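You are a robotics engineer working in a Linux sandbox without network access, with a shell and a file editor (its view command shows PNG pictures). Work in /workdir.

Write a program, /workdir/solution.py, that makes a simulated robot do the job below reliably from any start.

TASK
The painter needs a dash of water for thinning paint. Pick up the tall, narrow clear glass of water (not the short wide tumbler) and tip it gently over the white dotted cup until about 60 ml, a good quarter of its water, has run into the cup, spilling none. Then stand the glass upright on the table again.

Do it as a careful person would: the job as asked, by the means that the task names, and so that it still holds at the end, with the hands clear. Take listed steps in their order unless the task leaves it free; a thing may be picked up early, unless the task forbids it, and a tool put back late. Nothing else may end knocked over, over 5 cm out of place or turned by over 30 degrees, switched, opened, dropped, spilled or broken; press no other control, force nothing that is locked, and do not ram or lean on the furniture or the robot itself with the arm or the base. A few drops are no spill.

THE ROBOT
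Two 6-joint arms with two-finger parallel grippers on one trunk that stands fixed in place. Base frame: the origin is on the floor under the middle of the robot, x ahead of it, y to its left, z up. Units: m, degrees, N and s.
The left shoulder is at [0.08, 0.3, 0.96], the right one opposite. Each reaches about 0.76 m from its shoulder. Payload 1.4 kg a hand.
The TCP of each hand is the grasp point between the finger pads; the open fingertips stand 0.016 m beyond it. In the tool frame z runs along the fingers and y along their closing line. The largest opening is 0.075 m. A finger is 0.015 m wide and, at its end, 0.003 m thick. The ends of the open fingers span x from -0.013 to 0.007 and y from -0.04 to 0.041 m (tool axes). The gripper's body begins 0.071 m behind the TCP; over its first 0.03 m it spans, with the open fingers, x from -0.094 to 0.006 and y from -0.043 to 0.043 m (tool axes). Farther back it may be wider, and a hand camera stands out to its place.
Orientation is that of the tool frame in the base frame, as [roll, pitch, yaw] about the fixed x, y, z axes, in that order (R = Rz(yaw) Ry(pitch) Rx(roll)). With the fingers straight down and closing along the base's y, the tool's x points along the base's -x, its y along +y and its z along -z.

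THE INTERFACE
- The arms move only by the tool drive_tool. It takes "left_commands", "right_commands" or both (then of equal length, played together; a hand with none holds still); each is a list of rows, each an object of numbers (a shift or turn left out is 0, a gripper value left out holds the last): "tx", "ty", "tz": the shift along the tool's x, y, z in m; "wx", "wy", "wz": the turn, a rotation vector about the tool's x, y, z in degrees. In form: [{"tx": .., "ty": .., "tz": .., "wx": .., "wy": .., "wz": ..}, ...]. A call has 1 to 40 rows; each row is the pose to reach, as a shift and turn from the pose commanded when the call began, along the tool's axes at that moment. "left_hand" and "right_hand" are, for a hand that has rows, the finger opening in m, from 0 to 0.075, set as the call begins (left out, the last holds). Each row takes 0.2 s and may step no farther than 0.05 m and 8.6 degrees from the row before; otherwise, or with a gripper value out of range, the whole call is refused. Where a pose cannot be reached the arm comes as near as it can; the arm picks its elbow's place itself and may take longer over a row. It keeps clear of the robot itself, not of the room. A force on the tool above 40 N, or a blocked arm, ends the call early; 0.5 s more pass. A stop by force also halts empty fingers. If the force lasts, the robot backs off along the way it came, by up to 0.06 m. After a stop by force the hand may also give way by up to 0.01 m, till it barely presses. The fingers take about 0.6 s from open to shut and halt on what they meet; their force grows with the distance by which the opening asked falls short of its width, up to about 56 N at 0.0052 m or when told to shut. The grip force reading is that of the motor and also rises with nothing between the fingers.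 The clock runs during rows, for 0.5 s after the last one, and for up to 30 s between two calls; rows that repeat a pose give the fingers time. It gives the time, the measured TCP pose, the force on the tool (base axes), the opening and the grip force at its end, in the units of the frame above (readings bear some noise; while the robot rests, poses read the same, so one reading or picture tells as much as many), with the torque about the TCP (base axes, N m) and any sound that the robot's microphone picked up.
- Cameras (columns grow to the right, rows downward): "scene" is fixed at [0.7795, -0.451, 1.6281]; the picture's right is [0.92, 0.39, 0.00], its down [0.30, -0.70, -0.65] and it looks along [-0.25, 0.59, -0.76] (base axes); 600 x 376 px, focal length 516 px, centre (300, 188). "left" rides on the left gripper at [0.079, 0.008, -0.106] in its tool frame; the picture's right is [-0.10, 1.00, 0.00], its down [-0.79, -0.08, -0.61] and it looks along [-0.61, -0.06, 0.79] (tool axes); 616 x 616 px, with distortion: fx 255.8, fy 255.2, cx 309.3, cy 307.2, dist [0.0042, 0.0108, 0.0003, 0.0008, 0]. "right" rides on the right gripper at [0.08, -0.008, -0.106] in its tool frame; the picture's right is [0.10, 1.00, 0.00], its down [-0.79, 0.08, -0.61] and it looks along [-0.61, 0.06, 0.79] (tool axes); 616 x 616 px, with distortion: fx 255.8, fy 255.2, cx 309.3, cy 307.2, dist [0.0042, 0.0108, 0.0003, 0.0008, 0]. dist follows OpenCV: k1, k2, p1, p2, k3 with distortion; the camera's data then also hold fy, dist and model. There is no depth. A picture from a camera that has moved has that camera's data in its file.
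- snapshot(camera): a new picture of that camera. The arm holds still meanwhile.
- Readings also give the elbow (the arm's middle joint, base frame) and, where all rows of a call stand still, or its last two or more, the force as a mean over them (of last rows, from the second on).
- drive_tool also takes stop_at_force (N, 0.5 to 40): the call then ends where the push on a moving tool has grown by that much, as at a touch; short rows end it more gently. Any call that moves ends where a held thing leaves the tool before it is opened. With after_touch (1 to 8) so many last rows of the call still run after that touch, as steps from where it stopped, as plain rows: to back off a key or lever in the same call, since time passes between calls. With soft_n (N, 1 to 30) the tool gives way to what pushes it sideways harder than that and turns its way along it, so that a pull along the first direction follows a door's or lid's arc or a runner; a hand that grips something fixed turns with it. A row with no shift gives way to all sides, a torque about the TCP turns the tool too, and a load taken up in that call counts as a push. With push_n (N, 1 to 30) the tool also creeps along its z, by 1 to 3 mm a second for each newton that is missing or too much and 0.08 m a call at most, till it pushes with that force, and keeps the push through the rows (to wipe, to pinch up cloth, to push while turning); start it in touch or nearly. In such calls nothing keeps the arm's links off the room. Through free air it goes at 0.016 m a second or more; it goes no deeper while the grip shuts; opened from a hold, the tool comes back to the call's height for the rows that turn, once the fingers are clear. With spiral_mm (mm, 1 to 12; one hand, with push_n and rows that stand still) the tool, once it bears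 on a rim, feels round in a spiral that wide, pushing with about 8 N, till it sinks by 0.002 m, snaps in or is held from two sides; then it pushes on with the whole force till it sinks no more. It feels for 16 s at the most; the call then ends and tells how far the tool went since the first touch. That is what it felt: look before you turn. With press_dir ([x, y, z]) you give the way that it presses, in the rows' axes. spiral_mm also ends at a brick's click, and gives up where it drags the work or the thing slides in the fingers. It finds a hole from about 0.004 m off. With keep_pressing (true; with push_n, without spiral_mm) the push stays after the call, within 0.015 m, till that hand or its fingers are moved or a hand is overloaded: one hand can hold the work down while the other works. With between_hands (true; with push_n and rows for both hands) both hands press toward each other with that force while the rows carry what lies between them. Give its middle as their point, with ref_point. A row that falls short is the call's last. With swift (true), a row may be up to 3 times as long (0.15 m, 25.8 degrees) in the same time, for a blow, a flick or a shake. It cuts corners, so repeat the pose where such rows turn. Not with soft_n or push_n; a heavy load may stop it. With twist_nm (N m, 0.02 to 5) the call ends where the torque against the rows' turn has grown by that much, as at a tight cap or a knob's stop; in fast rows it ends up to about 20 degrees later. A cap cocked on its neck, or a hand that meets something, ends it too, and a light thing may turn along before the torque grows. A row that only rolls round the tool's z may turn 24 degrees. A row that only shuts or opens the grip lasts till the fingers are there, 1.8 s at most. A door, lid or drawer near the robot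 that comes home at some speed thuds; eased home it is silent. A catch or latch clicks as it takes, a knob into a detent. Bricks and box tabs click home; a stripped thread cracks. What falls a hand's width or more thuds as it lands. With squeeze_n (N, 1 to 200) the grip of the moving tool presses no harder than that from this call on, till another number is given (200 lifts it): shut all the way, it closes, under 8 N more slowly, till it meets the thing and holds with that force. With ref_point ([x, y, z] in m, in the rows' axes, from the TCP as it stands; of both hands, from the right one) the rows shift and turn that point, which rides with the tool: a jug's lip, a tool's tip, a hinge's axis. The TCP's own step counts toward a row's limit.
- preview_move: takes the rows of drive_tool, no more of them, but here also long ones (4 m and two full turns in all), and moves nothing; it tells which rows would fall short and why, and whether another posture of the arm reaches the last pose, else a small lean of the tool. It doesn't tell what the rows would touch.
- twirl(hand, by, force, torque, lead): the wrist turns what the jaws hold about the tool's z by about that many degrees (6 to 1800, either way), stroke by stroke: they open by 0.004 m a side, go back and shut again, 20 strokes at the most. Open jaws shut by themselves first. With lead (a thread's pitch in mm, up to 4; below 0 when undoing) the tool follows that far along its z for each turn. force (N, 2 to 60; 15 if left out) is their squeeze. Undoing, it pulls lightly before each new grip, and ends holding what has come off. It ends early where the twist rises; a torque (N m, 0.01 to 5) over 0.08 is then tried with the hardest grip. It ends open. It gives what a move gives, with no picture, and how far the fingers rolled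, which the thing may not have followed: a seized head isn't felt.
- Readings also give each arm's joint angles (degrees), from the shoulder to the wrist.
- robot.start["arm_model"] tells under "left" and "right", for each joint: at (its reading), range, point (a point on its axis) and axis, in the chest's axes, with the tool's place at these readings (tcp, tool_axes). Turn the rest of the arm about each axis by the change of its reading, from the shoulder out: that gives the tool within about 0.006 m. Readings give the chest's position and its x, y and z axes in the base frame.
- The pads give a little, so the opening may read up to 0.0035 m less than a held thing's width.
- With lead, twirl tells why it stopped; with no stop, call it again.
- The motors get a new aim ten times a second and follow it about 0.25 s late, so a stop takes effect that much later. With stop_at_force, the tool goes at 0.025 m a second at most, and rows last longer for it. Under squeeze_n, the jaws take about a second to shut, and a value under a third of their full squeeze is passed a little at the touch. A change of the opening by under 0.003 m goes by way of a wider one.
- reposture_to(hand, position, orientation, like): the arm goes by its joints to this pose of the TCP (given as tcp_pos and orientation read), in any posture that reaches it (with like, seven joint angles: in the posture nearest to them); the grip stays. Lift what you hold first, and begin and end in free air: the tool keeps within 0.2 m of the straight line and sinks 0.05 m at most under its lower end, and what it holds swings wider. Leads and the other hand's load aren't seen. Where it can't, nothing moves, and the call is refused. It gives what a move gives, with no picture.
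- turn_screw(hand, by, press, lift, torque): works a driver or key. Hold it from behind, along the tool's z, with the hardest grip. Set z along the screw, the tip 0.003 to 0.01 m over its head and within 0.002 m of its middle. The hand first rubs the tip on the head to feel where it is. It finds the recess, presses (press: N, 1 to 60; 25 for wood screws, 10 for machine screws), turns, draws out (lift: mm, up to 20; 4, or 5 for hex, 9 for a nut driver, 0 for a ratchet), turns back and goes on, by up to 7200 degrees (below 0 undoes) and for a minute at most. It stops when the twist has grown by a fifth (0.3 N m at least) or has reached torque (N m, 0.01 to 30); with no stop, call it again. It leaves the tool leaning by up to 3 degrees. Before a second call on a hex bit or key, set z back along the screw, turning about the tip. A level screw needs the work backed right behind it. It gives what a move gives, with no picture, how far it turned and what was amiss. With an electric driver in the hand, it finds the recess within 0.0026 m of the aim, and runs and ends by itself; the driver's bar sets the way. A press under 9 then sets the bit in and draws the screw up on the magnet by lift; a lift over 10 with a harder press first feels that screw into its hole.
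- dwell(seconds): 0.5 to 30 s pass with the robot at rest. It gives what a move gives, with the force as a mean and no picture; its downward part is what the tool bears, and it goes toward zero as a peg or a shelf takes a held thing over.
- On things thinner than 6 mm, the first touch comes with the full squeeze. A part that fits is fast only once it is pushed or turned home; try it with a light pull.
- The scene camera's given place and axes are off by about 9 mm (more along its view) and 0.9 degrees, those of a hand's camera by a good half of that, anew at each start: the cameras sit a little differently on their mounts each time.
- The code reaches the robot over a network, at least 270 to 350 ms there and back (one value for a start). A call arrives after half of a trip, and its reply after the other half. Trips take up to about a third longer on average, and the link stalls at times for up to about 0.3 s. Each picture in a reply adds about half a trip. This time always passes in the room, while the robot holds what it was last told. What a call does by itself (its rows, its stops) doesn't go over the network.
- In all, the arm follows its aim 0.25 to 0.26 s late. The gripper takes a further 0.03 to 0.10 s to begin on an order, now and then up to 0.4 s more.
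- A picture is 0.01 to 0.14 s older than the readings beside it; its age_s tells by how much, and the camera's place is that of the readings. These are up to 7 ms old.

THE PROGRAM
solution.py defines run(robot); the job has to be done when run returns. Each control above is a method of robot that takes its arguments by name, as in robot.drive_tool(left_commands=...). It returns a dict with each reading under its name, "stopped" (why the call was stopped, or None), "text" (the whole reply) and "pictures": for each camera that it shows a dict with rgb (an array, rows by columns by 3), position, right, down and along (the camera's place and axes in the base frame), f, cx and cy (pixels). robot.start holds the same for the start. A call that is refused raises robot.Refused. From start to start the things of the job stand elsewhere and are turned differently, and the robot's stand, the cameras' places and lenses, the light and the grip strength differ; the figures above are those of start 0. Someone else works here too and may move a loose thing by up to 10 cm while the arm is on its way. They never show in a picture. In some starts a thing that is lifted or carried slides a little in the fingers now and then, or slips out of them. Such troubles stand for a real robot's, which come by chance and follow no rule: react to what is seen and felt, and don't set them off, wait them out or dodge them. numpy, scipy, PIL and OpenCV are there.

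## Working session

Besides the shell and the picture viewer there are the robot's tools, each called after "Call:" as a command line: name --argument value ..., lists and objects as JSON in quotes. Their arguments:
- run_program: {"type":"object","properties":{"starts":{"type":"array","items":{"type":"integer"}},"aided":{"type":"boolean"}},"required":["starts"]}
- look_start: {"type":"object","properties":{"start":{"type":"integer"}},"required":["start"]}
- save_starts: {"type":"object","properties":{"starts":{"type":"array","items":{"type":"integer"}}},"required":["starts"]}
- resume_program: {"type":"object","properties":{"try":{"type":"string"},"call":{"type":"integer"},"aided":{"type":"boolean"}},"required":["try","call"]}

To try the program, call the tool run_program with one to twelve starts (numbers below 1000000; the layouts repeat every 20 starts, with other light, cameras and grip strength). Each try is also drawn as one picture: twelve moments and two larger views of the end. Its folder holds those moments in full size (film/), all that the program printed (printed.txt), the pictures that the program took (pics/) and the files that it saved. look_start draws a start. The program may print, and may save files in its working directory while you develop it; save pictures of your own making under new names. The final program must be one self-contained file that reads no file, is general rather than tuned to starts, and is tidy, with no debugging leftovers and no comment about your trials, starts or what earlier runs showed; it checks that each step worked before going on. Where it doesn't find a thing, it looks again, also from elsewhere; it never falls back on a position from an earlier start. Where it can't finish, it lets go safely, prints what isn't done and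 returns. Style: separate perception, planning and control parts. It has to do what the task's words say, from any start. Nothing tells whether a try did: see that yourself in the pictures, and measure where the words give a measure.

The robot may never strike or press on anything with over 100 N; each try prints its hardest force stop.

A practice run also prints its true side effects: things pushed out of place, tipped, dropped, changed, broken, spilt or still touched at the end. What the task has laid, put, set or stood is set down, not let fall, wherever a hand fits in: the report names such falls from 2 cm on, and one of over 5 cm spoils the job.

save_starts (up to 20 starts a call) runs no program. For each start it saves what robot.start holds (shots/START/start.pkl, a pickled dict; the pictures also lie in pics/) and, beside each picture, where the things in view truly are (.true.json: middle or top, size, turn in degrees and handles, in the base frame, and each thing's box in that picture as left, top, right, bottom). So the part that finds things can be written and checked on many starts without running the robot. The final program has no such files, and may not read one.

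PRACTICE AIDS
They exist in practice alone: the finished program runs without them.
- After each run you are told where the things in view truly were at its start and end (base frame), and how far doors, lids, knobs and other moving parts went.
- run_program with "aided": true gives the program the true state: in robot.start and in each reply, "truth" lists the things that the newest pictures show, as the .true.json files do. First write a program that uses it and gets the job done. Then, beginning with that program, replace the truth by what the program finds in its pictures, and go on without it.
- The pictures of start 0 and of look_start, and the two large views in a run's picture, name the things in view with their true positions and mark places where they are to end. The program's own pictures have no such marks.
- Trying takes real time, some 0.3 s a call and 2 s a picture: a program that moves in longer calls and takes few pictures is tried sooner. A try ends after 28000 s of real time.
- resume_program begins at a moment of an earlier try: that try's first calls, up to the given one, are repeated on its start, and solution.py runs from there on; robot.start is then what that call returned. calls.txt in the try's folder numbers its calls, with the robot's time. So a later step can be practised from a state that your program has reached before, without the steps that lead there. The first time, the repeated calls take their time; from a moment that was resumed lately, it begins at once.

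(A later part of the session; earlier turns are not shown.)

```bash
cd /workdir/dev; cat p3_arm.py p4_job.py dev_trace.py
```

```text
# ------------------------------------------------------------------- control

class Halt(Exception):
    """A step did not work."""


class Arm:
    """One soft arm. Its poses are the readings, set right by what its camera has seen."""

    FRICTION = np.array([0.22, 0.75, 0.5, 0.8, 0.4, 0.25])    # degrees by which a joint trails
    OFFSET_SPREAD = np.array([0.5, 0.5, 0.7, 2.5, 2.0, 2.5])  # degrees by which it may be misread

    def __init__(self, robot, hand):
        self.robot, self.hand = robot, hand
        self.side = 1 if hand == "left" else -1
        self.chain = Chain(robot.start, hand)
        self.weight, self.centre = 0.0, np.zeros(3)
        self.lead, self.bias, self.offset = np.zeros((3, 6))
        self.verticals = []
        self._note(robot.start)
        self.command = self.reading
        self.given_mount = np.linalg.inv(self.reading) @ camera_frame(robot.start["pictures"][hand])
        self.mount = self.given_mount

    @property
    def q(self):
        return self.angles + self.offset

    @property
    def tool(self):
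        return self.chain.forward(self.q[None])[0][0]

    @property
    def width(self):
        return self.reply[f"{self.hand}_width"]

    def _read(self, reading, seed):
        self.reading = reading
        self.angles = self.chain.inverse(reading[None], seed)[0][0]

    def _note(self, reply):
        self.reply = reply
        spin = Rotation.from_euler("xyz", reply[f"{self.hand}_orientation"], degrees=True)
        self._read(pose(spin.as_matrix(), reply[f"{self.hand}_tcp_pos"]),
                   np.array(reply[f"{self.hand}_joint angles"])[self.chain.joints])

    def _call(self, control, command, **arguments):
        try:
            self._note(control(**arguments))
        except self.robot.Refused as refusal:
            raise Halt(f"a move of the {self.hand} arm was refused: {refusal}") from None
        self.command = command
        if self.reply["stopped"]:
            self.command, self.lead, self.bias = self.reading, np.zeros(6), np.zeros(6)
            raise Halt(f"the {self.hand} arm was stopped: {self.reply['stopped']}")

    def _send(self, commands, **options):
        commands = np.concatenate([between(a, b, 0.048, 8.2)
                                   for a, b in zip([self.command, *commands], commands)])
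        for part in np.array_split(commands, (len(commands) + 39) // 40):
            steps = np.linalg.inv(self.command) @ part
            rows = [dict(zip(("tx", "ty", "tz", "wx", "wy", "wz"), row))
                    for row in np.hstack([steps[:, :3, 3], rotvec(steps[:, :3, :3])]).tolist()]
            self._call(self.robot.drive_tool, part[-1], **{f"{self.hand}_commands": rows}, **options)

    def _follow(self, path, weights):
        """Follow joint vectors, leading each joint by its friction and its sag under the weights."""
        leads = []
        for move in np.diff(np.vstack([self.q, path]), axis=0):
            self.lead = np.clip(self.lead + 3 * move, -self.FRICTION, self.FRICTION)
            leads.append(self.lead)
        sag = self.chain.sag(path, weights, self.centre)
        aims = path - self.offset + self.bias - sag + leads
        self.weight = weights[-1]
        if self.weight:
            # A loaded arm that rests far below its aim counts as blocked: let friction carry a share.
            eased = np.clip(sag[-1], -0.7 * self.FRICTION, 0.7 * self.FRICTION)
            aims = np.vstack([aims, aims[-1], aims[-1], aims[-1] - self.lead + eased])
            self.lead = eased
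        self._send(self.chain.forward(aims)[0])
        self.bias = np.clip(self.bias + 0.6 * (path[-1] - self.q), -1.5, 1.5)

    def run(self, tools, weights=None):
        """Go to the first of the poses and through the others, one a row, bearing these weights."""
        way_in = between(self.tool, tools[0], 0.016, 5.0)[:-1]
        path, reached = self.chain.inverse(np.concatenate([way_in, tools]), self.q)
        if not reached.all():
            raise Halt(f"the {self.hand} arm cannot reach where it has to go")
        weights = np.full(len(tools), self.weight) if weights is None else weights
        self._follow(path, np.r_[np.full(len(way_in), self.weight), weights])

    def line(self, tool, step=0.012):
        self.run(between(self.tool, tool, step, 4.0))

    def swing_to(self, tool):
        """Go by the joints, empty and in free air."""
        goal = self.chain.inverse(tool[None])[0][0]
        count = int(np.abs(goal - self.q).max() / 5) + 2
        self._follow(np.linspace(self.q, goal, count + 1)[1:], np.zeros(count))

    def park(self):
        """Go up and aside, out of the way of the other arm and of the scene camera."""
        tool = pose(turn(Z_AXIS, 25 * self.side) @ turn(Y_AXIS, 170), (0.30, 0.42 * self.side, 0.98))
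        self.lead, self.bias = np.zeros((2, 6))
        self._call(self.robot.reposture_to, tool, hand=self.hand, position=tool[:3, 3].tolist(),
                   orientation=Rotation.from_matrix(tool[:3, :3]).as_euler("xyz", True).tolist())

    def fingers(self, width):
        self._send(np.repeat(self.command[None], 4, 0), **{f"{self.hand}_hand": width})

    def look(self):
        picture = Picture(self.robot.snapshot(camera=self.hand)["pictures"][self.hand], doubt=0.06)
        self._read(picture.frame @ np.linalg.inv(self.given_mount), self.angles)
        picture.frame = self.tool @ self.mount
        return picture

    def calibrate(self, picture):
        """Set the camera's place right by a picture of the open fingers."""
        error = mount_error(picture, self.tool)
        if error is not None:
            self.mount = pose(position=error) @ self.mount
            picture.frame = self.tool @ self.mount

    def straighten(self, glass):
        """Set the readings right by the standing glass, and give its pose anew."""
        seen = np.linalg.inv(self.tool) @ glass
        self.verticals = self.verticals[-2:] + [(self.angles, seen[:3, 2])]
        angles, axes = (np.array(column) for column in zip(*self.verticals))

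        def misfit(offset):
            ups = self.chain.forward(angles + offset)[0][:, :3, :3] @ axes[..., None]
            return np.r_[offset / self.OFFSET_SPREAD, np.degrees(ups[:, :2]).ravel() / 0.5]

        self.offset = least_squares(misfit, self.offset).x
        middle = carry(self.tool @ seen, GLASS_HEIGHT / 2 * Z_AXIS[None])[0]
        return upright(middle - GLASS_HEIGHT / 2 * Z_AXIS, bearing(glass[:3, 0]))


class Job:
    """The steps of the job, with what is known of the glass, its water and the cup."""

    # Spreads of a fit: shifts along and turns about the glass's axes (x away from the hand, z up).
    FIRST_SIGHT = (0.018, 0.0, 0.012, 3.0, 3.0, 4.5)
    NEXT_SIGHT = (0.007, 0.0, 0.005, 1.2, 1.2, 2.0)
    IN_HAND = (0.004, 0.002, 0.005, 1.2, 2.0, 0.0)
    SLID = (0.006, 0.002, 0.025, 1.2, 6.0, 0.0)

    AIMING_TILTS = (35.0, 52.0)
    SHORT_ML = 9.0  # a helping that is short by more than this is topped up

    def __init__(self, robot):
        self.robot = robot
        self.arms = {hand: Arm(robot, hand) for hand in ("left", "right")}
        self.arm = None        # the arm that is out at the glass
        self.place = None      # pose of the glass on the table
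        self.grip = None       # pose of the tool in the glass's frame, while the glass is held
        self.pour, self.tilt = None, 0.0
        self.cup = None
        self.shift = np.zeros(3)  # from places in the scene picture to places for the arm
        self.level, self.first_level = FULL_LEVEL, None
        self.hold_back = 1.8   # degrees by which running water lags behind the tilt
        self.stands = True

    @property
    def poured(self):
        return 0.0 if self.first_level is None else water_ml(self.first_level) - water_ml(self.level)

    @property
    def weight(self):
        return GLASS_WEIGHT + 0.0098 * water_ml(self.level)

    # Looking

    def scene(self):
        return Picture(self.robot.snapshot(camera="scene")["pictures"]["scene"])

    def views(self):
        """Pictures of the table: from the scene camera, then from each hand."""
        yield self.scene()
        for arm in self.arms.values():
            arm.swing_to(pose(turn(Z_AXIS, -10 * arm.side) @ turn(Y_AXIS, 150),
                              (0.44, 0.12 * arm.side, 1.0)))
            pictures = [self.scene(), arm.look()]
            arm.park()
            yield from pictures

    def survey(self):
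        """Find the glass and the cup; gives the glass's foot."""
        for arm in self.arms.values():
            arm.park()
        foot = self.cup = None
        for picture in self.views():
            foot = find_glass(picture, self.level) if foot is None else foot
            self.cup = self.cup or find_cup(picture)
            if foot is not None and self.cup:
                return foot
        raise Halt(f"the {'tall glass' if foot is None else 'dotted cup'} was not found")

    def sight_glass(self, picture, spread):
        """Update the place of the standing glass from the hand's picture."""
        glass, score = fit_glass(picture, self.place, picture.position, spread, self.level)
        if score < 0.38:
            raise Halt("the glass does not stand where it was expected")
        self.place = self.arm.straighten(glass)
        picture.frame = self.arm.tool @ self.arm.mount

    def sight_grip(self, level):
        """Update how the glass sits in the fingers; gives the picture and how far it has slid."""
        picture, tool = self.arm.look(), self.arm.tool
        expected = tool @ np.linalg.inv(self.grip)
        glass, score = fit_glass(picture, expected, tool[:3, 3], self.IN_HAND, level)
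        if score < 0.45:
            lower = expected @ pose(position=-0.025 * Z_AXIS)
            other, more = fit_glass(picture, lower, tool[:3, 3], self.SLID, level)
            if more > score + 0.02:
                glass, score = other, more
        if score < 0.28:
            raise Halt("the glass is not seen in the hand")
        self.grip = np.linalg.inv(glass) @ tool
        self.arm.centre = carry(np.linalg.inv(self.grip), GLASS_BALANCE * Z_AXIS[None])[0]
        return picture, np.linalg.norm(glass[:3, 3] - expected[:3, 3])

    def held_glass(self):
        return self.arm.tool @ np.linalg.inv(self.grip)

    # Taking the glass

    def approach(self, foot):
        """Bring the open fingers round the glass, looking at it on the way."""
        plan = plan_job({hand: arm.chain for hand, arm in self.arms.items()}, foot, self.cup)
        if plan is None:
            raise Halt("no arm can take the glass and tip it over the cup")
        arm, self.place = self.arms[plan.hand], upright(foot, plan.yaw)
        arm.swing_to(self.place @ FIRST_LOOK)
        scene = self.scene()
        now, cup = find_glass(scene, self.level), find_cup(scene) or self.cup
        if (np.linalg.norm(cup.foot - self.cup.foot) > 0.015
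                or now is not None and np.linalg.norm(now - foot) > 0.015):
            raise Halt("the glass or the cup has been moved")
        picture = arm.look()
        arm.calibrate(picture)
        self.arm = arm
        self.sight_glass(picture, self.FIRST_SIGHT)
        levels = []
        for distance in STAND_OFFS:
            for _ in range(4):
                arm.line(self.place @ backed_off(plan.grip, distance))
                picture = arm.look()
                self.sight_glass(picture, self.NEXT_SIGHT)
                levels.append(water_level(picture, self.place))
                miss = (np.linalg.inv(self.place) @ arm.tool - backed_off(plan.grip, distance))[:3, 3]
                if np.all(np.abs(miss) < (0.005, 0.003 + distance ** 2 / 2, 0.005 + distance / 20)):
                    break
        if np.abs(miss).max() > 0.008:
            raise Halt("the fingers did not come round the glass")
        levels = [level for level in levels if level is not None]
        self.level = np.median(levels) if levels else self.level
        self.first_level = self.first_level or self.level
        self.shift = self.place[:3, 3] - foot
        self.cup = Cup(cup.foot + self.shift, cup.handle)

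    def over(self, place):
        """Poses of the glass from a place on the table up and, if that is far out, toward the arm."""
        reach = np.linalg.norm((place[:3, 3] - self.arm.chain.points[0])[:2])
        up = raised(place, CARRY_HEIGHT)
        near = up @ pose(position=-np.clip(reach - 0.62, 0, STAND_OFFS[0]) * X_AXIS)
        return np.concatenate([between(place, up, 0.008, 4.0), between(up, near, 0.015, 4.0)])

    def pick_up(self):
        self.arm.fingers(0.0)
        if not 0.055 < self.arm.width < 0.067:
            raise Halt("the fingers did not close on the glass")
        self.grip = np.linalg.inv(self.place) @ self.arm.tool
        self.grip[1, 3] = 0.0
        self.sight_grip(self.level)
        self.place[:2, 3] = self.held_glass()[:2, 3]
        way = np.concatenate([[self.place] * 3, self.over(self.place)])
        self.stands = False
        self.arm.run(way @ self.grip, self.weight * np.minimum(np.arange(1, len(way) + 1) / 4, 1))
        self.check_hold(self.level)

    def check_hold(self, level):
        """Make sure that the glass still sits well enough for pouring; gives what sight_grip gives."""
        seen = self.sight_grip(level)
        if self.grip[2, 3] > 0.113 or abs(self.grip[0, 3]) > 0.016 or not -0.6 < self.grip[2, 2] < 0.1:
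            raise Halt("the glass has slid in the fingers")
        return seen

    # Pouring

    def carry_to(self, glass):
        way = plan_carry(self.arm.chain, self.grip, self.held_glass(), glass, self.cup)
        self.arm.run(way @ self.grip)

    def tilt_through(self, tilts, weights=None):
        self.tilt = max(self.tilt, tilts[-1])
        self.arm.run(self.pour.poses(self.cup, tilts) @ self.grip, weights)
        self.tilt = tilts[-1]

    def tilt_to(self, tilt):
        count = int(np.ceil(abs(tilt - self.tilt) / 3))
        if count:
            self.tilt_through(np.linspace(self.tilt, tilt, count + 1)[1:])

    def follow_cup(self):
        """Look for the cup in the scene picture; tells whether it has been moved."""
        cup = find_cup(self.scene())
        moved = cup is not None and np.linalg.norm(cup.foot + self.shift - self.cup.foot) > 0.02
        if moved:
            self.cup = Cup(cup.foot + self.shift, cup.handle)
        return moved

    def take_aim(self):
        """Bring the lip over the cup, just short of pouring; False if that has to be planned anew."""
        self.follow_cup()
        self.pour, cost = plan_pour(self.arm.chain, self.grip, self.cup, self.held_glass()[:3, 3])
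        if not np.isfinite(cost):
            raise Halt("the cup cannot be reached with this grip")
        self.carry_to(self.pour.poses(self.cup, [0.0])[0])
        if self.check_hold(self.level)[1] > 0.008 or self.follow_cup():
            return False
        for tilt in self.AIMING_TILTS:
            self.tilt_to(tilt)
            picture, slid = self.check_hold(None)
            cup = fit_cup(picture, self.cup)
            if cup is None or slid > 0.008:
                self.tilt_to(0.0)
                self.carry_to(self.over(self.place)[-1])
                return False
            self.cup = cup
        return True

    def tip(self):
        """Tip the glass in one even movement till it can hold no more than is to stay in it."""
        left = water_ml(self.first_level) - WANTED_ML
        peak = brim_tilt(left) + self.hold_back
        rising = np.arange(peak, self.tilt + 0.5, -1.9)[::-1]
        tilts = np.r_[rising, [peak] * 5, np.arange(peak - 3, 40, -3.0)]
        lost = 0.0098 * (water_ml(self.level) - left)
        weights = self.weight - lost * np.clip((np.arange(len(tilts)) - len(rising) + 5) / 8, 0, 1)
        self.level = level_of(left)
        self.tilt_through(tilts, weights)
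        self.tilt_to(0.0)
        picture, _ = self.sight_grip(None)
        level = water_level(picture, self.held_glass())
        if level is not None:
            self.level = level
            self.hold_back = min(peak - brim_tilt(water_ml(level)), self.hold_back + 3)

    def fill_cup(self):
        for _ in range(5):
            if self.take_aim():
                self.tip()
            if self.poured > WANTED_ML - self.SHORT_ML:
                return
        raise Halt("the cup did not get its water")

    # Standing the glass back

    def free_place(self):
        """Where the glass was taken or, if the cup is in the way there now, beside the cup."""
        for foot in (self.place[:3, 3], np.r_[self.held_glass()[:2, 3], self.place[2, 3]]):
            yaw, cost = plan_approach(self.arm.chain, self.grip, foot, self.cup)
            if np.isfinite(cost) and np.linalg.norm(foot - self.cup.foot) > 0.1:
                return upright(foot, yaw)
        return upright(foot, bearing(self.held_glass()[:3, 0]))

    def put_down(self):
        """Stand the glass on the table and let the table take its weight."""
        self.tilt_to(0.0)
        self.place = self.free_place()
        self.carry_to(self.over(self.place)[-1])
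        self.sight_grip(self.level)
        way = self.over(self.place)[-2::-1]
        way = np.concatenate([way, between(way[-1], raised(self.place, -0.001), 0.003, 4.0)])
        way = np.concatenate([way, [way[-1]] * 4])
        self.arm.run(way @ self.grip, self.arm.weight * np.minimum(np.arange(len(way))[::-1] / 4, 1))
        self.check_standing()

    def check_standing(self):
        for _ in range(3):
            self.sight_grip(self.level)
            glass = self.held_glass()
            if glass[2, 2] > np.cos(np.radians(2.5)) and glass[2, 3] < self.place[2, 3] + 0.008:
                break
            self.arm.line(upright(np.r_[glass[:2, 3], self.place[2, 3] - 0.002],
                                  bearing(glass[:3, 0])) @ self.grip, step=0.004)

    def let_go(self):
        """Open the fingers, draw straight back and see that the glass stands."""
        arm, was_held = self.arm, self.grip is not None
        if was_held:
            self.place = upright(self.held_glass()[:3, 3], bearing(self.place[:3, 0]))
        arm.fingers(0.075)
        self.grip, arm.weight, arm.bias = None, 0.0, np.zeros(6)
        hand = np.linalg.inv(self.place) @ arm.tool
        arm.line(self.place @ backed_off(hand, max(hand[0, 3] + STAND_OFFS[0], 0.0)))
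        if was_held:
            picture = arm.look()
            self.sight_glass(picture, self.FIRST_SIGHT)
            self.level = water_level(picture, self.place) or self.level
            self.stands = True

    def withdraw(self):
        """Leave the glass on the table and the hand clear of it, whatever state the job is in."""
        if self.arm is None:
            return
        for step in ([self.put_down] if self.grip is not None else []) + [self.let_go]:
            try:
                step()
            except Halt as trouble:
                print(trouble)
        arm, self.arm = self.arm, None
        arm.line(self.place @ FIRST_LOOK, step=0.02)

    def attempt(self):
        try:
            self.approach(self.survey())
            self.stands = True
            self.pick_up()
            self.fill_cup()
        finally:
            self.withdraw()


def run(robot):
    job = Job(robot)
    for _ in range(5):
        try:
            job.attempt()
        except Halt as trouble:
            print(f"Trouble: {trouble}.")
        if job.poured > WANTED_ML - 1.5 * job.SHORT_ML:
            break
    else:
        print("Not done: the cup has not got its water.")
    if not job.stands:
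        print("Not done: the glass was not seen standing on the table again.")
    print(f"About {job.poured:.0f} ml have left the glass.")


# ---- development tracing
import pickle,time
_LOG=[];_F=open('trace.txt','w');_LAST={};_JOB=[]
def _p(*a): print(*a,file=_F,flush=True)
def _r(v,k=1000): return ','.join(map(str,np.round(np.asarray(v)*k).astype(int)))
_search=search
def search(*a,**k):
    r=_search(*a,**k);_LAST['v']=float(r[1]);return r
def _wrapf(name,fmt):
    f=globals()[name]
    def g(*a,**k):
        r=f(*a,**k);_p('   ',name,f"{_LAST.get('v',0):.2f}",fmt(r,a) if r is not None else None);return r
    globals()[name]=g
_wrapf('find_glass',lambda r,a:_r(r));_wrapf('find_cup',lambda r,a:_r(r.foot)+f' h{r.handle:.0f}')
_wrapf('fit_cup',lambda r,a:'d '+_r(r.foot-a[1].foot));_wrapf('water_level',lambda r,a:f'{r*1000:.1f}');_wrapf('mount_error',lambda r,a:_r(r))
_wrapf('fit_glass',lambda r,a:f"s{r[1]:.2f} d {_r((np.linalg.inv(a[1])@r[0])[:3]@(0,0,.08,1)-(0,0,.08))} lean {np.degrees((np.linalg.inv(a[1])@r[0])[:2,2]).round(1)} tilt {np.degrees(np.arccos(min(1,r[0][2,2]))):.1f} foot {_r(r[0][:3,3])}")
_wrapf('plan_job',lambda r,a:f'{r.hand} h{r.grip[2,3]} yaw {r.yaw:.0f} cost {r.cost:.1f}')
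def _wrapm(cls,name):
    f=getattr(cls,name)
    def g(self,*a,**k):
        if cls is Job: _JOB[:]=[self]
        _p(name,*[round(x,1) for x in a if isinstance(x,float)]);return f(self,*a,**k)
    setattr(cls,name,g)
for n in 'survey approach pick_up take_aim tilt_to tip put_down check_standing let_go carry_to'.split(): _wrapm(Job,n)
_fol=Arm._follow
def _follow(self,path,weights):
    try: _fol(self,path,weights)
    finally:
        T=self.chain.forward(path[-1:])[0][0]
        _p('  move',len(path),'t',self.reply['clock'],'W',round(self.weight,1),'gap',_r([np.linalg.norm(self.command[:3,3]-self.reading[:3,3])]),'err',_r(self.tool[:3,3]-T[:3,3]),'dq',_r(self.q-path[-1],10),'w',self.width,self.reply['stopped'] or '')
Arm._follow=_follow
def _save(cam,P,rgb,arm=None):
    n=len(_LOG);J=_JOB[0]
    _LOG.append(dict(n=n,cam=cam,data={k:v for k,v in rgb.items() if k!='rgb'},frame=P.frame,tool=arm and arm.tool,q=arm and arm.q,grip=J.grip,place=J.place,level=J.level,tilt=J.tilt,cup=J.cup and (J.cup.foot,J.cup.handle),truth=_LAST.get('truth')))
    cv2.imwrite(f'v{n:02d}_{cam}.png',rgb['rgb'][:,:,::-1]);pickle.dump(_LOG,open('log.pkl','wb'))
    t=_LAST.get('truth') or {}
    _p('  pic',n,cam,'off '+_r(arm.offset,10) if arm else '',*[f"{k[:4]} {_r(v['centre'])} {v['tilt']}" for k,v in t.items()])
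class _Robot:
    def __init__(s,r): s.r=r
    def __getattr__(s,n): return getattr(s.r,n)
    def snapshot(s,camera):
        r=s.r.snapshot(camera=camera);_LAST['pic']=r['pictures'][camera]
        _LAST['truth']={x['name']:x for x in r.get('truth') or [] if x['name'] in('tall glass','dotted coffee cup')};return r
_look=Arm.look;_scene=Job.scene
def _l(self): P=_look(self);_save(self.hand,P,_LAST['pic'],self);return P
def _s(self): P=_scene(self);_save('scene',P,_LAST['pic']);return P
Arm.look=_l;Job.scene=_s
_run=run
def run(robot): _run(_Robot(robot))
```

```bash
cd /workdir; ls runs runs/009_start38; cat runs/009_start38/trace.txt | cut -c1-260
```

```text
runs:
002_start3
003_start3
004_start20
004_start22
004_start25
005_start21
005_start24
005_start26
005_start29
005_start31
005_start35
005_start38
006_start38
007_start38
008_start24
009_start24
009_start38

runs/009_start38:
calls.txt
film
film.png
log.pkl
pics
printed.txt
solution.py
trace.txt
v00_scene.png
v01_scene.png
v02_left.png
v03_left.png
v04_left.png
v05_left.png
v06_left.png
v07_left.png
v08_left.png
v09_scene.png
v10_scene.png
v11_left.png
v12_left.png
v13_left.png
v14_left.png
v15_left.png
v16_left.png
v17_scene.png
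v18_left.png
v19_scene.png
v20_left.png
v21_left.png
v22_left.png
v23_scene.png
v24_left.png
v25_scene.png
v26_left.png
v27_left.png
v28_left.png
v29_left.png
v30_left.png
v31_left.png
survey
  pic 0 scene  tall 747,27,835 0 dott 596,250,798 0
    find_glass 0.51 729,31,760
    find_cup 0.53 588,263,760 h178
approach
    plan_job 0.53 left h0.089 yaw -22 cost 3.5
  move 16 t 13.3 W 0.0 gap 4 err 0,-1,0 dq 2,0,2,-3,4,4 w 0.075 
  pic 1 scene  tall 747,27,835 0 dott 596,250,798 0
    find_glass 0.51 729,31,760
    find_cup 0.53 588,263,760 h178
  pic 2 left off 0,0,0,0,0,0 tall 747,27,835 0 dott 596,250,798 0
    mount_error 0.67 0,-2,3
    fit_glass 0.52 s0.53 d 17,6,21 lean [-3.1  1.6] tilt 3.5 foot 750,26,781
  move 7 t 25.4 W 0.0 gap 4 err -1,0,1 dq 1,-2,2,-1,0,-4 w 0.075 
  pic 3 left off 0,1,2,27,6,-15 tall 747,27,835 0 dott 596,250,798 0
    fit_glass 0.52 s0.53 d 3,-3,1 lean [0.5 2. ] tilt 2.0 foot 737,32,763
    water_level 0.63 96.7
  move 5 t 30.1 W 0.0 gap 7 err 0,1,-2 dq -1,0,-3,9,-4,0 w 0.075 
  pic 4 left off 0,1,2,25,-16,-36 tall 747,27,835 0 dott 596,250,798 0
    fit_glass 0.50 s0.50 d 0,-4,1 lean [0.3 0.5] tilt 0.6 foot 734,21,765
    water_level 0.65 96.4
  move 1 t 34.9 W 0.0 gap 5 err 2,1,2 dq -1,1,-1,-7,1,-1 w 0.075 
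  pic 5 left off 0,1,2,24,-19,-38 tall 747,27,835 0 dott 596,250,798 0
    fit_glass 0.52 s0.52 d 0,0,0 lean [0.1 0.3] tilt 0.3 foot 734,20,766
    water_level 0.63 96.5
  move 5 t 39.9 W 0.0 gap 8 err 0,0,-1 dq 0,0,-2,5,-1,-2 w 0.075 
  pic 6 left off 0,1,2,22,5,-35 tall 747,27,835 0 dott 596,250,798 0
    fit_glass 0.56 s0.56 d 1,1,0 lean [ 0.2 -0.1] tilt 0.2 foot 739,29,767
    water_level 0.71 96.4
pick_up
  pic 7 left off 0,1,2,21,5,-34 tall 747,27,835 0 dott 596,250,798 0
    fit_glass 0.58 s0.58 d 0,0,0 lean [ 0.  -0.1] tilt 0.2 foot 739,29,767
  move 14 t 53.1 W 5.0 gap 0 err -11,3,-28 dq 0,11,8,30,-2,3 w 0.061 stopped in row 17 (left hand): the arm was blocked; the commanded pose is now the measured one
put_down
tilt_to 0.0
carry_to
  move 3 t 55.9 W 5.0 gap 0 err -12,4,-27 dq 1,8,15,21,1,-2 w 0.0614 stopped in row 7 (left hand): the arm was blocked; the commanded pose is now the measured one
let_go
  move 10 t 60.8 W 0.0 gap 24 err 12,-5,27 dq 0,10,-3,-85,1,0 w 0.075 
  pic 8 left off 0,1,2,21,5,-34 tall 637,72,835 0 dott 596,250,798 0
    fit_glass 0.39 s0.39 d -1,6,-3 lean [0.5 0.6] tilt 0.7 foot 629,78,767
    water_level 0.54 96.2
  move 7 t 66.8 W 0.0 gap 15 err 2,-2,18 dq 0,-26,40,-78,-3,2 w 0.075 
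survey
  pic 9 scene  tall 637,72,835 0 dott 596,250,798 0
    find_glass 0.50 616,75,760
    find_cup 0.53 588,263,760 h178
approach
    plan_job 0.53 left h0.082 yaw -22 cost 2.5
  move 18 t 78.0 W 0.0 gap 5 err 0,1,-1 dq 1,2,2,-3,4,1 w 0.075 
  pic 10 scene  tall 637,72,835 0 dott 596,250,798 0
    find_glass 0.49 616,75,760
    find_cup 0.53 588,263,760 h178
  pic 11 left off 0,1,2,20,-2,-37 tall 637,72,835 0 dott 596,250,798 0
    mount_error 0.65 0,0,0
    fit_glass 0.57 s0.58 d 11,7,6 lean [-0.5 -0.8] tilt 1.0 foot 629,78,766
  move 8 t 86.2 W 0.0 gap 3 err 2,1,2 dq -2,0,-1,-5,1,1 w 0.075 
  pic 12 left off 0,1,2,20,-15,-39 tall 637,72,835 0 dott 596,250,798 0
    fit_glass 0.54 s0.54 d 1,1,0 lean [ 0.4 -0.1] tilt 0.4 foot 626,72,766
    water_level 0.63 96.5
  move 4 t 90.3 W 0.0 gap 5 err -2,1,-2 dq -1,-1,2,7,-2,0 w 0.075 
  pic 13 left off 0,1,1,19,-14,-38 tall 637,72,835 0 dott 596,250,798 0
    fit_glass 0.55 s0.55 d 0,-1,0 lean [0.3 0.1] tilt 0.3 foot 627,70,767
    water_level 0.65 96.2
  move 5 t 94.7 W 0.0 gap 6 err -1,0,-1 dq 1,-1,1,2,1,-1 w 0.075 
  pic 14 left off 0,1,1,19,-3,-32 tall 637,72,835 0 dott 596,250,798 0
    fit_glass 0.55 s0.55 d 1,-2,1 lean [0.1 0.3] tilt 0.3 foot 628,72,767
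    water_level 0.71 96.3
pick_up
  pic 15 left off 0,1,1,17,7,-30 tall 637,73,835 0 dott 596,250,798 0
    fit_glass 0.56 s0.56 d 0,0,0 lean [-0.1  0.1] tilt 0.1 foot 630,75,768
  move 8 t 104.6 W 5.0 gap 52 err 0,-1,-2 dq 0,3,-3,1,-4,-2 w 0.061 
  pic 16 left off 0,1,1,17,7,-30 tall 637,72,861 1 dott 596,250,798 0
    fit_glass 0.56 s0.56 d 0,0,0 lean [-0.7 -0. ] tilt 0.5 foot 632,73,797
take_aim
  pic 17 scene  tall 637,72,861 1 dott 596,250,798 0
    find_cup 0.52 588,262,760 h178
carry_to
  move 9 t 112.5 W 5.0 gap 44 err -2,0,-3 dq 0,2,3,-1,-1,-1 w 0.061 
  pic 18 left off 0,1,1,17,7,-30 tall 600,124,860 2 dott 596,250,798 0
    fit_glass 0.56 s0.56 d 0,0,0 lean [-0.2  0.2] tilt 0.2 foot 592,126,795
  pic 19 scene  tall 600,124,860 2 dott 596,250,798 0
    find_cup 0.52 588,263,760 h178
tilt_to 35.0
  move 12 t 120.7 W 5.0 gap 49 err 1,0,1 dq 1,2,-3,0,3,1 w 0.061 
  pic 20 left off 0,1,1,17,7,-30 tall 600,129,881 34 dott 596,250,798 0
    fit_glass 0.53 s0.53 d 0,0,0 lean [ 0.1 -0.2] tilt 34.8 foot 592,91,829
    fit_cup 0.49 d 3,2,-2
tilt_to 52.0
  move 6 t 126.3 W 5.0 gap 46 err 0,0,3 dq 1,-4,0,2,2,2 w 0.061 
  pic 21 left off 0,1,1,17,7,-30 tall 603,152,891 52 dott 596,250,798 0
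    fit_glass 0.49 s0.49 d 0,0,0 lean [0.3 0.1] tilt 52.2 foot 594,98,853
    fit_cup 0.58 d -3,-4,0
tip
  move 25 t 135.5 W 4.4 gap 42 err -1,1,-1 dq -1,-1,1,2,-2,-3 w 0.061 
tilt_to 0.0
  move 14 t 139.7 W 4.4 gap 36 err -1,-1,-2 dq 0,0,2,-1,-4,-1 w 0.061 
  pic 22 left off 0,1,1,17,7,-30 tall 601,123,860 2 dott 596,250,798 0
    fit_glass 0.55 s0.55 d 0,0,0 lean [-0.5  0.1] tilt 0.3 foot 593,124,795
    water_level 0.57 79.2
take_aim
  pic 23 scene  tall 601,123,860 2 dott 596,250,798 0
    find_cup 0.52 588,263,760 h178
carry_to
  move 1 t 146.4 W 4.4 gap 39 err -1,0,-3 dq 1,3,0,2,1,-1 w 0.061 
  pic 24 left off 0,1,1,17,7,-30 tall 600,124,858 2 dott 596,250,798 0
    fit_glass 0.53 s0.53 d 0,0,0 lean [-0.1 -0. ] tilt 0.5 foot 592,125,793
  pic 25 scene  tall 600,124,858 2 dott 596,250,798 0
    find_cup 0.53 588,263,760 h178
tilt_to 35.0
  move 12 t 155.6 W 4.4 gap 44 err 0,1,0 dq 0,0,-1,2,2,1 w 0.061 
  pic 26 left off 0,1,1,17,7,-30 tall 599,129,879 35 dott 596,250,798 0
    fit_glass 0.54 s0.54 d -1,0,0 lean [ 0.4 -0.2] tilt 34.9 foot 590,90,827
    fit_cup 0.51 d 1,2,0
tilt_to 52.0
  move 6 t 161.9 W 4.4 gap 43 err 0,0,1 dq 2,-1,2,-3,4,0 w 0.061 
  pic 27 left off 0,1,1,17,7,-30 tall 600,152,888 52 dott 596,250,798 0
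    fit_glass 0.51 s0.51 d 0,0,0 lean [-0.4 -0.2] tilt 51.6 foot 593,97,850
    fit_cup 0.56 d -1,-2,0
tip
  move 26 t 171.7 W 4.4 gap 43 err 1,1,1 dq -1,0,-1,-2,-2,-1 w 0.061 
tilt_to 0.0
  move 15 t 176.1 W 4.4 gap 33 err 0,-1,4 dq -1,-5,0,4,-4,3 w 0.061 
  pic 28 left off 0,1,1,17,7,-30 tall 602,123,866 2 dott 596,250,798 0
    fit_glass 0.54 s0.54 d 0,0,0 lean [0.4 0.3] tilt 0.8 foot 593,123,800
    water_level 0.51 70.9
put_down
tilt_to 0.0
carry_to
  move 9 t 182.1 W 4.4 gap 42 err 0,-1,2 dq 1,-2,0,-1,0,2 w 0.061 
  pic 29 left off 0,1,1,17,7,-30 tall 636,71,865 1 dott 596,250,798 0
    fit_glass 0.55 s0.55 d 0,0,0 lean [ 0.  -0.3] tilt 0.4 foot 631,73,801
  move 11 t 187.4 W 0.0 gap 9 err 1,0,0 dq 0,1,3,-10,1,2 w 0.061 
check_standing
  pic 30 left off 0,1,1,17,7,-30 tall 638,73,835 0 dott 596,250,798 0
    fit_glass 0.57 s0.57 d 0,0,0 lean [0.2 0. ] tilt 0.3 foot 631,74,768
let_go
  move 9 t 194.3 W 0.0 gap 7 err 0,0,-1 dq 0,2,-1,-1,-1,0 w 0.075 
  pic 31 left off 0,1,1,17,7,-30 tall 637,73,835 0 dott 596,250,798 0
    fit_glass 0.57 s0.57 d -2,6,1 lean [-0.2  0.1] tilt 0.2 foot 632,80,769
    water_level 0.68 70.6
  move 6 t 199.2 W 0.0 gap 8 err -1,0,0 dq 0,-2,1,3,-1,-2 w 0.075 
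```

```bash
cd /workdir; cut -c1-300 runs/009_start38/calls.txt | head -30; cat runs/009_start38/printed.txt; grep -il blocked runs/*/printed.txt runs/*/trace.txt runs/*/calls.txt 2>/dev/null; ls dev
```

```text
1 1.2 s reposture_to
2 2.6 s reposture_to
3 2.9 s snapshot
4 13.3 s drive_tool
5 13.6 s snapshot
6 19.4 s snapshot
7 25.4 s drive_tool
8 25.7 s snapshot
9 30.1 s drive_tool
10 30.4 s snapshot
11 34.9 s drive_tool
12 35.2 s snapshot
13 39.9 s drive_tool
14 40.2 s snapshot
15 45.1 s drive_tool
16 45.5 s snapshot
17 53.1 s drive_tool
18 55.9 s drive_tool
19 58.0 s drive_tool
20 60.8 s drive_tool
21 61.1 s snapshot
22 66.8 s drive_tool
23 68.4 s reposture_to
24 69.5 s reposture_to
25 69.8 s snapshot
26 78.0 s drive_tool
27 78.3 s snapshot
28 81.8 s snapshot
29 86.2 s drive_tool
30 86.6 s snapshot
the left arm was stopped: stopped in row 7 (left hand): the arm was blocked; the commanded pose is now the measured one
Trouble: the left arm was stopped: stopped in row 17 (left hand): the arm was blocked; the commanded pose is now the measured one.
About 71 ml have left the glass.
runs/005_start21/printed.txt
runs/005_start26/printed.txt
runs/005_start35/printed.txt
runs/005_start38/printed.txt
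runs/006_start38/printed.txt
runs/007_start38/printed.txt
runs/008_start24/printed.txt
runs/009_start38/printed.txt
runs/009_start38/trace.txt
an1.py
an2.py
c1.py
cam.py
data.py
dev_log.py
dev_trace.py
devlib.py
e1.py
e2.py
e3.py
e4.py
e5.py
f1.py
g1.py
g2.pkl
g2.py
kin.py
mk.sh
mont.py
mot.py
o1.pkl
o1.py
p0_head.py
p1a_old.py
p1a_pic.py
p1b_see.py
p2_old.py
p2_plan.py
p3_arm.py
p3_old.py
p4_job.py
qc.py
s1.py
s2.py
t1.py
t2.py
t3.py
t4.py
t5.py
w1.py
w2.py
w3.py
z1.py
z2.py
z3.py
z4.py
z5.py
```

```bash
cd /workdir/dev; cat p1a_pic.py p1b_see.py
```

```text
# ---------------------------------------------------------------- perception

def camera_frame(data):
    return pose(nearest_rotation(np.array([data["right"], data["down"], data["along"]]).T),
                data["position"])


class Picture:
    """A camera picture that projects points and tells how well curves lie on its edges."""

    BINS = 16
    ANY, STEP = range(2)

    def __init__(self, data, doubt=0.015):
        self.doubt = doubt  # by how much (radians) the camera may be turned from its given axes
        self.frame = camera_frame(data)
        self.focal = np.array([data["f"], data.get("fy", data["f"])])
        self.centre = np.array([data["cx"], data["cy"]])
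        self.dist = np.array(data.get("dist", np.zeros(5)))
        self.grey = np.asarray(data["rgb"], np.float32).mean(2)
        self.edges = self._edge_maps()

    def _edge_maps(self):
        """For each direction: any edge and a step to lighter, each in -1 to 1."""
        y, x = np.mgrid[-6:7, -6:7].astype(np.float32)
        steps, lines = [], []
        for angle in np.arange(self.BINS) * np.pi / self.BINS:
            across = x * np.cos(angle) + y * np.sin(angle)
            along = y * np.cos(angle) - x * np.sin(angle)
            bell = np.exp(-across ** 2 / 2.4 - along ** 2 / 10)
            odd, even = across * bell, (1 - across ** 2 / 1.2) * bell
            even -= bell * even.sum() / bell.sum()
            steps.append(cv2.filter2D(self.grey, -1, odd / np.abs(odd).sum()))
            lines.append(cv2.filter2D(self.grey, -1, even / np.abs(even).sum()))
        steps, lines = np.float32(steps), np.float32(lines)
        size = np.hypot(steps, lines)
        strongest = size.max(0)
        scale = cv2.dilate(strongest, np.ones((5, 5))) + 2 * np.median(strongest) + 0.2
        return np.float32([size - np.roll(size, self.BINS // 2, 0), steps]) / np.float32(scale)

    @property
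    def position(self):
        return self.frame[:3, 3]

    def project(self, points):
        seen = (points - self.position) @ self.frame[:3, :3]
        flat = seen[..., :2] / np.maximum(seen[..., 2:], 1e-3)
        if self.dist.any():
            k1, k2, p1, p2, k3 = self.dist
            x, y = flat[..., 0], flat[..., 1]
            r = np.minimum(x * x + y * y, 9)
            flat = flat * (1 + r * (k1 + r * (k2 + r * k3)))[..., None] + np.stack(
                [2 * p1 * x * y + p2 * (r + 2 * x * x), 2 * p2 * x * y + p1 * (r + 2 * y * y)], -1)
        return flat * self.focal + self.centre

    def along(self, curves, kind=ANY):
        """Mean edge strength along curves (..., points, 3); what is out of view counts as 0.

        A STEP counts positive where the picture is lighter on the right of the way.
        """
        pixels = self.project(curves)
        way = np.diff(pixels, axis=-2)
        normal = np.rint(np.arctan2(way[..., 0], -way[..., 1]) * self.BINS / np.pi).astype(int)
        x, y = np.moveaxis(pixels[..., :-1, :] + way / 2, -1, 0)
        rows, columns = self.grey.shape
        inside = (x >= 0) & (x <= columns - 1) & (y >= 0) & (y <= rows - 1)
        values = cv2.remap(self.edges[kind].reshape(-1, columns), np.float32(np.where(inside, x, -9)),
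                           np.float32(np.where(inside, y, 0) + normal % self.BINS * rows),
                           cv2.INTER_LINEAR)
        if kind == self.STEP:
            values = values * (1 - 2 * (normal // self.BINS % 2))
        return values.mean(-1)


def climb(score, guess, spread, rounds=12, count=300):
    """Maximise score(stack of vectors) near a guess by sampling ever closer round the best."""
    random = np.random.default_rng(0)
    best, shape = np.array(guess, float), np.diag(np.array(spread, float) ** 2)
    for _ in range(rounds):
        tries = np.vstack([best, random.multivariate_normal(best, shape, count, method="eigh")])
        values = score(tries)
        elite = tries[np.argsort(-values)[:count // 15]]
        away = elite - elite[0]
        best, shape = elite[0], 0.25 * shape + 0.5 * away.T @ away / len(away)
    return best, values.max()


def search(score, tries, spread, keep=8):
    """The best of the climbs from the most promising tries."""
    values = np.concatenate([score(part) for part in np.array_split(tries, len(tries) // 2000 + 1)])
    results = []
    for _ in range(keep):
        first = tries[np.argmax(values)]
        results.append(climb(score, first, spread))
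        values[np.all(np.abs(tries - first) <= spread, axis=1)] = -np.inf
    return max(results, key=lambda result: result[1])


def scatter(spread, count=16000):
    """Random vectors round zero, the narrow ones more often."""
    random = np.random.default_rng(0)
    return random.normal(size=(count, len(spread))) * spread * random.uniform(0.3, 1.2, (count, 1))


class Body:
    """Placements of a round thing. Angles (radians) run clockwise from the side facing the eye."""

    def __init__(self, feet, axes, eye):
        self.feet, self.axes = feet, unit(np.broadcast_to(axes, feet.shape))
        self.eye_height = ((eye - feet) * self.axes).sum(1, keepdims=True)
        out = eye - feet - self.axes * self.eye_height
        self.eye_range = np.linalg.norm(out, axis=1, keepdims=True)
        self.front = out / self.eye_range
        self.left = np.cross(self.front, self.axes)

    def points(self, radius, height, angle):
        radius, height, angle = (np.atleast_2d(v)[..., None] for v in (radius, height, angle))
        out = np.cos(angle) * self.front[:, None] + np.sin(angle) * self.left[:, None]
        return self.feet[:, None] + height * self.axes[:, None] + radius * out

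    def grazing(self, radius, slope=0.0, height=0.0):
        """Angle at which the line of sight grazes a wall of this radius and slope at this height."""
        reach = radius + slope * (self.eye_height - height)
        return np.arccos(np.clip(reach / self.eye_range, -1, 1))

    def front_arc(self, radius, height):
        return self.points(radius, height, self.grazing(radius) * np.linspace(-0.85, 0.85, 21))


FULL_TURN = np.linspace(-np.pi, np.pi, 41)


def glass_sides(body):
    heights = np.linspace(0.004, GLASS_HEIGHT - 0.004, 33)
    angle = body.grazing(GLASS_FOOT_RADIUS, (GLASS_RIM_RADIUS - GLASS_FOOT_RADIUS) / GLASS_HEIGHT)
    return (body.points(glass_radius(heights), heights, angle),
            body.points(glass_radius(heights), heights, -angle)[:, ::-1])


def glass_rim(body):
    return body.points(GLASS_RIM_RADIUS - GLASS_WALL / 2, GLASS_HEIGHT - 0.0005, FULL_TURN)


def glass_from_above(picture, body, level):
    """How well placements of the filled glass match a picture taken from well above it."""
    sides = sum(picture.along(side) + picture.along(side, Picture.STEP) for side in glass_sides(body))
    surface = body.points(inner_radius(level), level, np.linspace(2.0, 2 * np.pi - 2.0, 15))
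    return (sides / 2 + 2 * picture.along(glass_rim(body)) + picture.along(surface, Picture.STEP)
            + picture.along(body.front_arc(inner_radius(GLASS_BASE), GLASS_BASE), Picture.STEP)) / 6


def glass_from_near(picture, body, level):
    """How well placements of the glass match a picture from the hand (level None: it is tipped)."""
    foot = body.front_arc(GLASS_FOOT_RADIUS, 0.0004)
    bottom = body.front_arc(inner_radius(GLASS_BASE), GLASS_BASE)
    total = (sum(picture.along(side) for side in glass_sides(body))
             + 1.2 * picture.along(glass_rim(body))
             + 0.5 * (picture.along(foot) + picture.along(foot, Picture.STEP))
             + 0.3 * (picture.along(bottom) + picture.along(bottom, Picture.STEP))
             - 0.5 * picture.along(body.front_arc(GLASS_FOOT_RADIUS, -0.007)))
    if level is None:
        return total / 4.8
    return (total + 0.6 * picture.along(body.front_arc(inner_radius(level), level))) / 5.4


def cup_match(picture, body, handles=None):
    """How well placements of the cup, with these bearings of its handle, match a picture.

    The cup is light with a dark rim; it is a rounded square with the handle on a corner.
    """
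    corner = 0.0 if handles is None else np.radians(bearing(body.front) - handles)[:, None]
    bulge = 0.0 if handles is None else 0.033

    def wall(radius, height, angle):
        return body.points(radius * (1 + bulge * np.cos(4 * (angle - corner))), height, angle)

    heights = np.linspace(0.010, 0.068, 13)
    radii = np.polyval(CUP_PROFILE, heights)
    grazing = body.grazing(radii, np.polyval(np.polyder(CUP_PROFILE), heights), heights)
    curves = [(2.0, wall(0.0452, 0.0739, FULL_TURN)),
              (1.0, wall(0.0487, 0.0722, body.grazing(0.0487) * np.linspace(0.9, -0.9, 21))),
              (0.5, wall(radii, heights, grazing)), (0.5, wall(radii, heights, -grazing)[:, ::-1])]
    if handles is not None:
        bend = np.linspace(-1.7, 1.7, 15)
        loop = body.points(0.0584 + 0.02 * np.cos(bend), 0.046 + 0.02 * np.sin(bend), corner)
        aside = 0.0058 * unit(np.cross(np.gradient(loop, axis=1), loop - picture.position))
        curves += [(0.3, loop + aside), (0.3, (loop - aside)[:, ::-1])]
    return sum(weight * picture.along(curve, Picture.STEP) for weight, curve in curves) / 4.3


def table_places():
    """A fine grid on the part of the table that the arms can reach (x, y, z and no lean)."""
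    x, y = np.mgrid[0.36:0.90:0.003, -0.45:0.45:0.003]
    return np.column_stack([x.ravel(), y.ravel(), np.tile((TABLE_Z, 0.0, 0.0), (x.size, 1))])


def standing(picture, tries):
    """Bodies for rows of x, y, z and two leans, with what each costs for being unlikely."""
    axes = np.column_stack([tries[:, 3:5], np.ones(len(tries))])
    oddness = np.column_stack([(tries[:, 2] - TABLE_Z) / 0.35, tries[:, 3:5]]) / picture.doubt
    feet = tries[:, :3] + GLASS_HEIGHT / 2 * (Z_AXIS - unit(axes))
    return Body(feet, axes, picture.position), 0.01 * (oddness ** 2).sum(1)


def find_glass(picture, level):
    """The foot of the tall glass anywhere on the table, or None."""
    def score(tries):
        body, cost = standing(picture, tries)
        return glass_from_above(picture, body, level) - cost

    spread = np.r_[0.004, 0.004, np.array([0.15, 0.5, 0.5]) * picture.doubt]
    best, value = search(score, table_places(), spread)
    return np.r_[best[:2], TABLE_Z] if value > 0.33 else None


def find_cup(picture):
    """The cup anywhere on the table, or None."""
    def score(tries):
        body, cost = standing(picture, tries)
        return cup_match(picture, body, tries[:, 5] if tries.shape[1] > 5 else None) - cost

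    spread = np.r_[0.004, 0.004, np.array([0.15, 0.5, 0.5]) * picture.doubt]
    place, _ = search(score, table_places(), spread)
    tries = np.array([(*place, handle) for handle in np.arange(0.0, 360, 5)])
    best, value = search(score, tries, np.r_[spread / 2, 12.0])
    return Cup(np.r_[best[:2], TABLE_Z], best[5]) if value > 0.31 else None


def refit(score, expected, pivot, spread):
    """The pose near an expected one that scores best, and its score.

    It shifts along and turns about the expected pose's axes, at the pivot, by about the spread.
    """
    hinge = pose(expected[:3, :3], pivot)
    spread = np.array(spread, float)

    def placed(tries):
        moves = pose(Rotation.from_rotvec(tries[:, 3:], degrees=True).as_matrix(), tries[:, :3])
        return hinge @ moves @ np.linalg.inv(hinge) @ expected

    def likely(tries):
        return score(placed(tries)) - 0.004 * ((tries / np.maximum(spread, 1e-9)) ** 2).sum(1)

    best, _ = search(likely, scatter(spread), np.minimum(spread / 2, (0.003,) * 3 + (0.8,) * 3))
    found = placed(best[None])
    return found[0], score(found)[0]


def fit_glass(picture, expected, pivot, spread, level):
    """The glass's pose near an expected one, and the score of the match."""
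    def score(poses):
        return glass_from_near(picture, Body(poses[:, :3, 3], poses[:, :3, 2], picture.position), level)

    found, value = refit(score, expected, pivot, spread)
    side = unit(np.cross(found[:3, 2], expected[:3, 0]))
    return pose(np.column_stack([np.cross(side, found[:3, 2]), side, found[:3, 2]]), found[:3, 3]), value


def fit_cup(picture, cup):
    """The cup near where it is expected, seen from the hand, or None."""
    def score(poses):
        body = Body(poses[:, :3, 3], poses[:, :3, 2], picture.position)
        return cup_match(picture, body, bearing(poses[:, :3, 0]))

    found, value = refit(score, upright(cup.foot, cup.handle), cup.foot + CUP_HEIGHT * Z_AXIS,
                         (0.011, 0.011, 0.005, 0.7, 0.7, 4.0))
    rim = carry(found, CUP_HEIGHT * Z_AXIS[None])[0]
    return Cup(rim - CUP_HEIGHT * Z_AXIS, bearing(found[:3, 0])) if value > 0.33 else None


def surface_edges(body, levels, slopes):
    """The near edge of the water's surface, and its far edge as it appears through the water."""
    radius = inner_radius(levels)
    angle = body.grazing(GLASS_FOOT_RADIUS) * np.linspace(-0.85, 0.85, 41)

    def surface(at):
        return levels + radius * (slopes[:, :1] * np.cos(at) + slopes[:, 1:] * np.sin(at))

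    way = np.hypot(body.eye_range - radius * np.cos(angle), radius * np.sin(angle))
    bent = np.arcsin(body.eye_range * np.sin(angle) / way / WATER_INDEX)
    far = seen = surface(angle + np.pi - 2 * bent)
    for _ in range(3):
        rising = np.arcsin(np.sin(np.arctan2(seen - body.eye_height, way)) / WATER_INDEX)
        seen = far - 2 * radius * np.cos(bent) * np.tan(rising)
    return body.points(radius, surface(angle), angle), body.points(radius, seen + 0.0006, angle)


def water_level(picture, glass):
    """Height of the water in a glass that is about upright and seen from below that height."""
    body = Body(glass[None, :3, 3], glass[:3, 2], picture.position)
    slope = -np.array([body.front[0, 2], body.left[0, 2]]) / glass[2, 2]
    margin = 0.0035 * glass[:3, 2]

    def score(tries):
        near, far = surface_edges(body, tries[:, :1], slope + tries[:, 1:])
        return ((picture.along(near) + picture.along(far) - 0.4 * picture.along(far, Picture.STEP)
                 - 0.7 * (picture.along(near + margin) + picture.along(far - margin))) / 2.4
                - 0.01 * ((tries[:, 1:] / 0.012) ** 2).sum(1))

    tries = np.array([(level, 0.0, 0.0) for level in np.arange(0.055, 0.108, 0.0003)])
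    best, value = search(score, tries, (0.001, 0.01, 0.01), keep=5)
    return best[0] if value > 0.25 else None


# Outline of the open finger on the +y side, in the tool frame.
FINGER = np.array([(0.0035, 0.0583, -0.0405), (0.0035, 0.0452, -0.0081), (0.0035, 0.0404, 0.0187),
                   (0.0004, 0.0375, 0.0177), (-0.0158, 0.0375, 0.0067), (-0.0403, 0.0375, -0.031)])


def mount_error(picture, tool):
    """How far the hand's camera sits from its given place (tool frame), told by the open fingers."""
    outline = np.vstack([np.linspace(a, b, 12, endpoint=False) for a, b in zip(FINGER, FINGER[1:])])

    def score(errors):
        return sum(picture.along(carry(tool, finger - errors[:, None]), Picture.STEP)
                   for finger in (outline, outline[::-1] * (1, -1, 1))) / 2

    error, value = search(score, scatter((0.005,) * 3, 6000), (0.0015,) * 3, keep=4)
    return error if value > 0.4 else None
```

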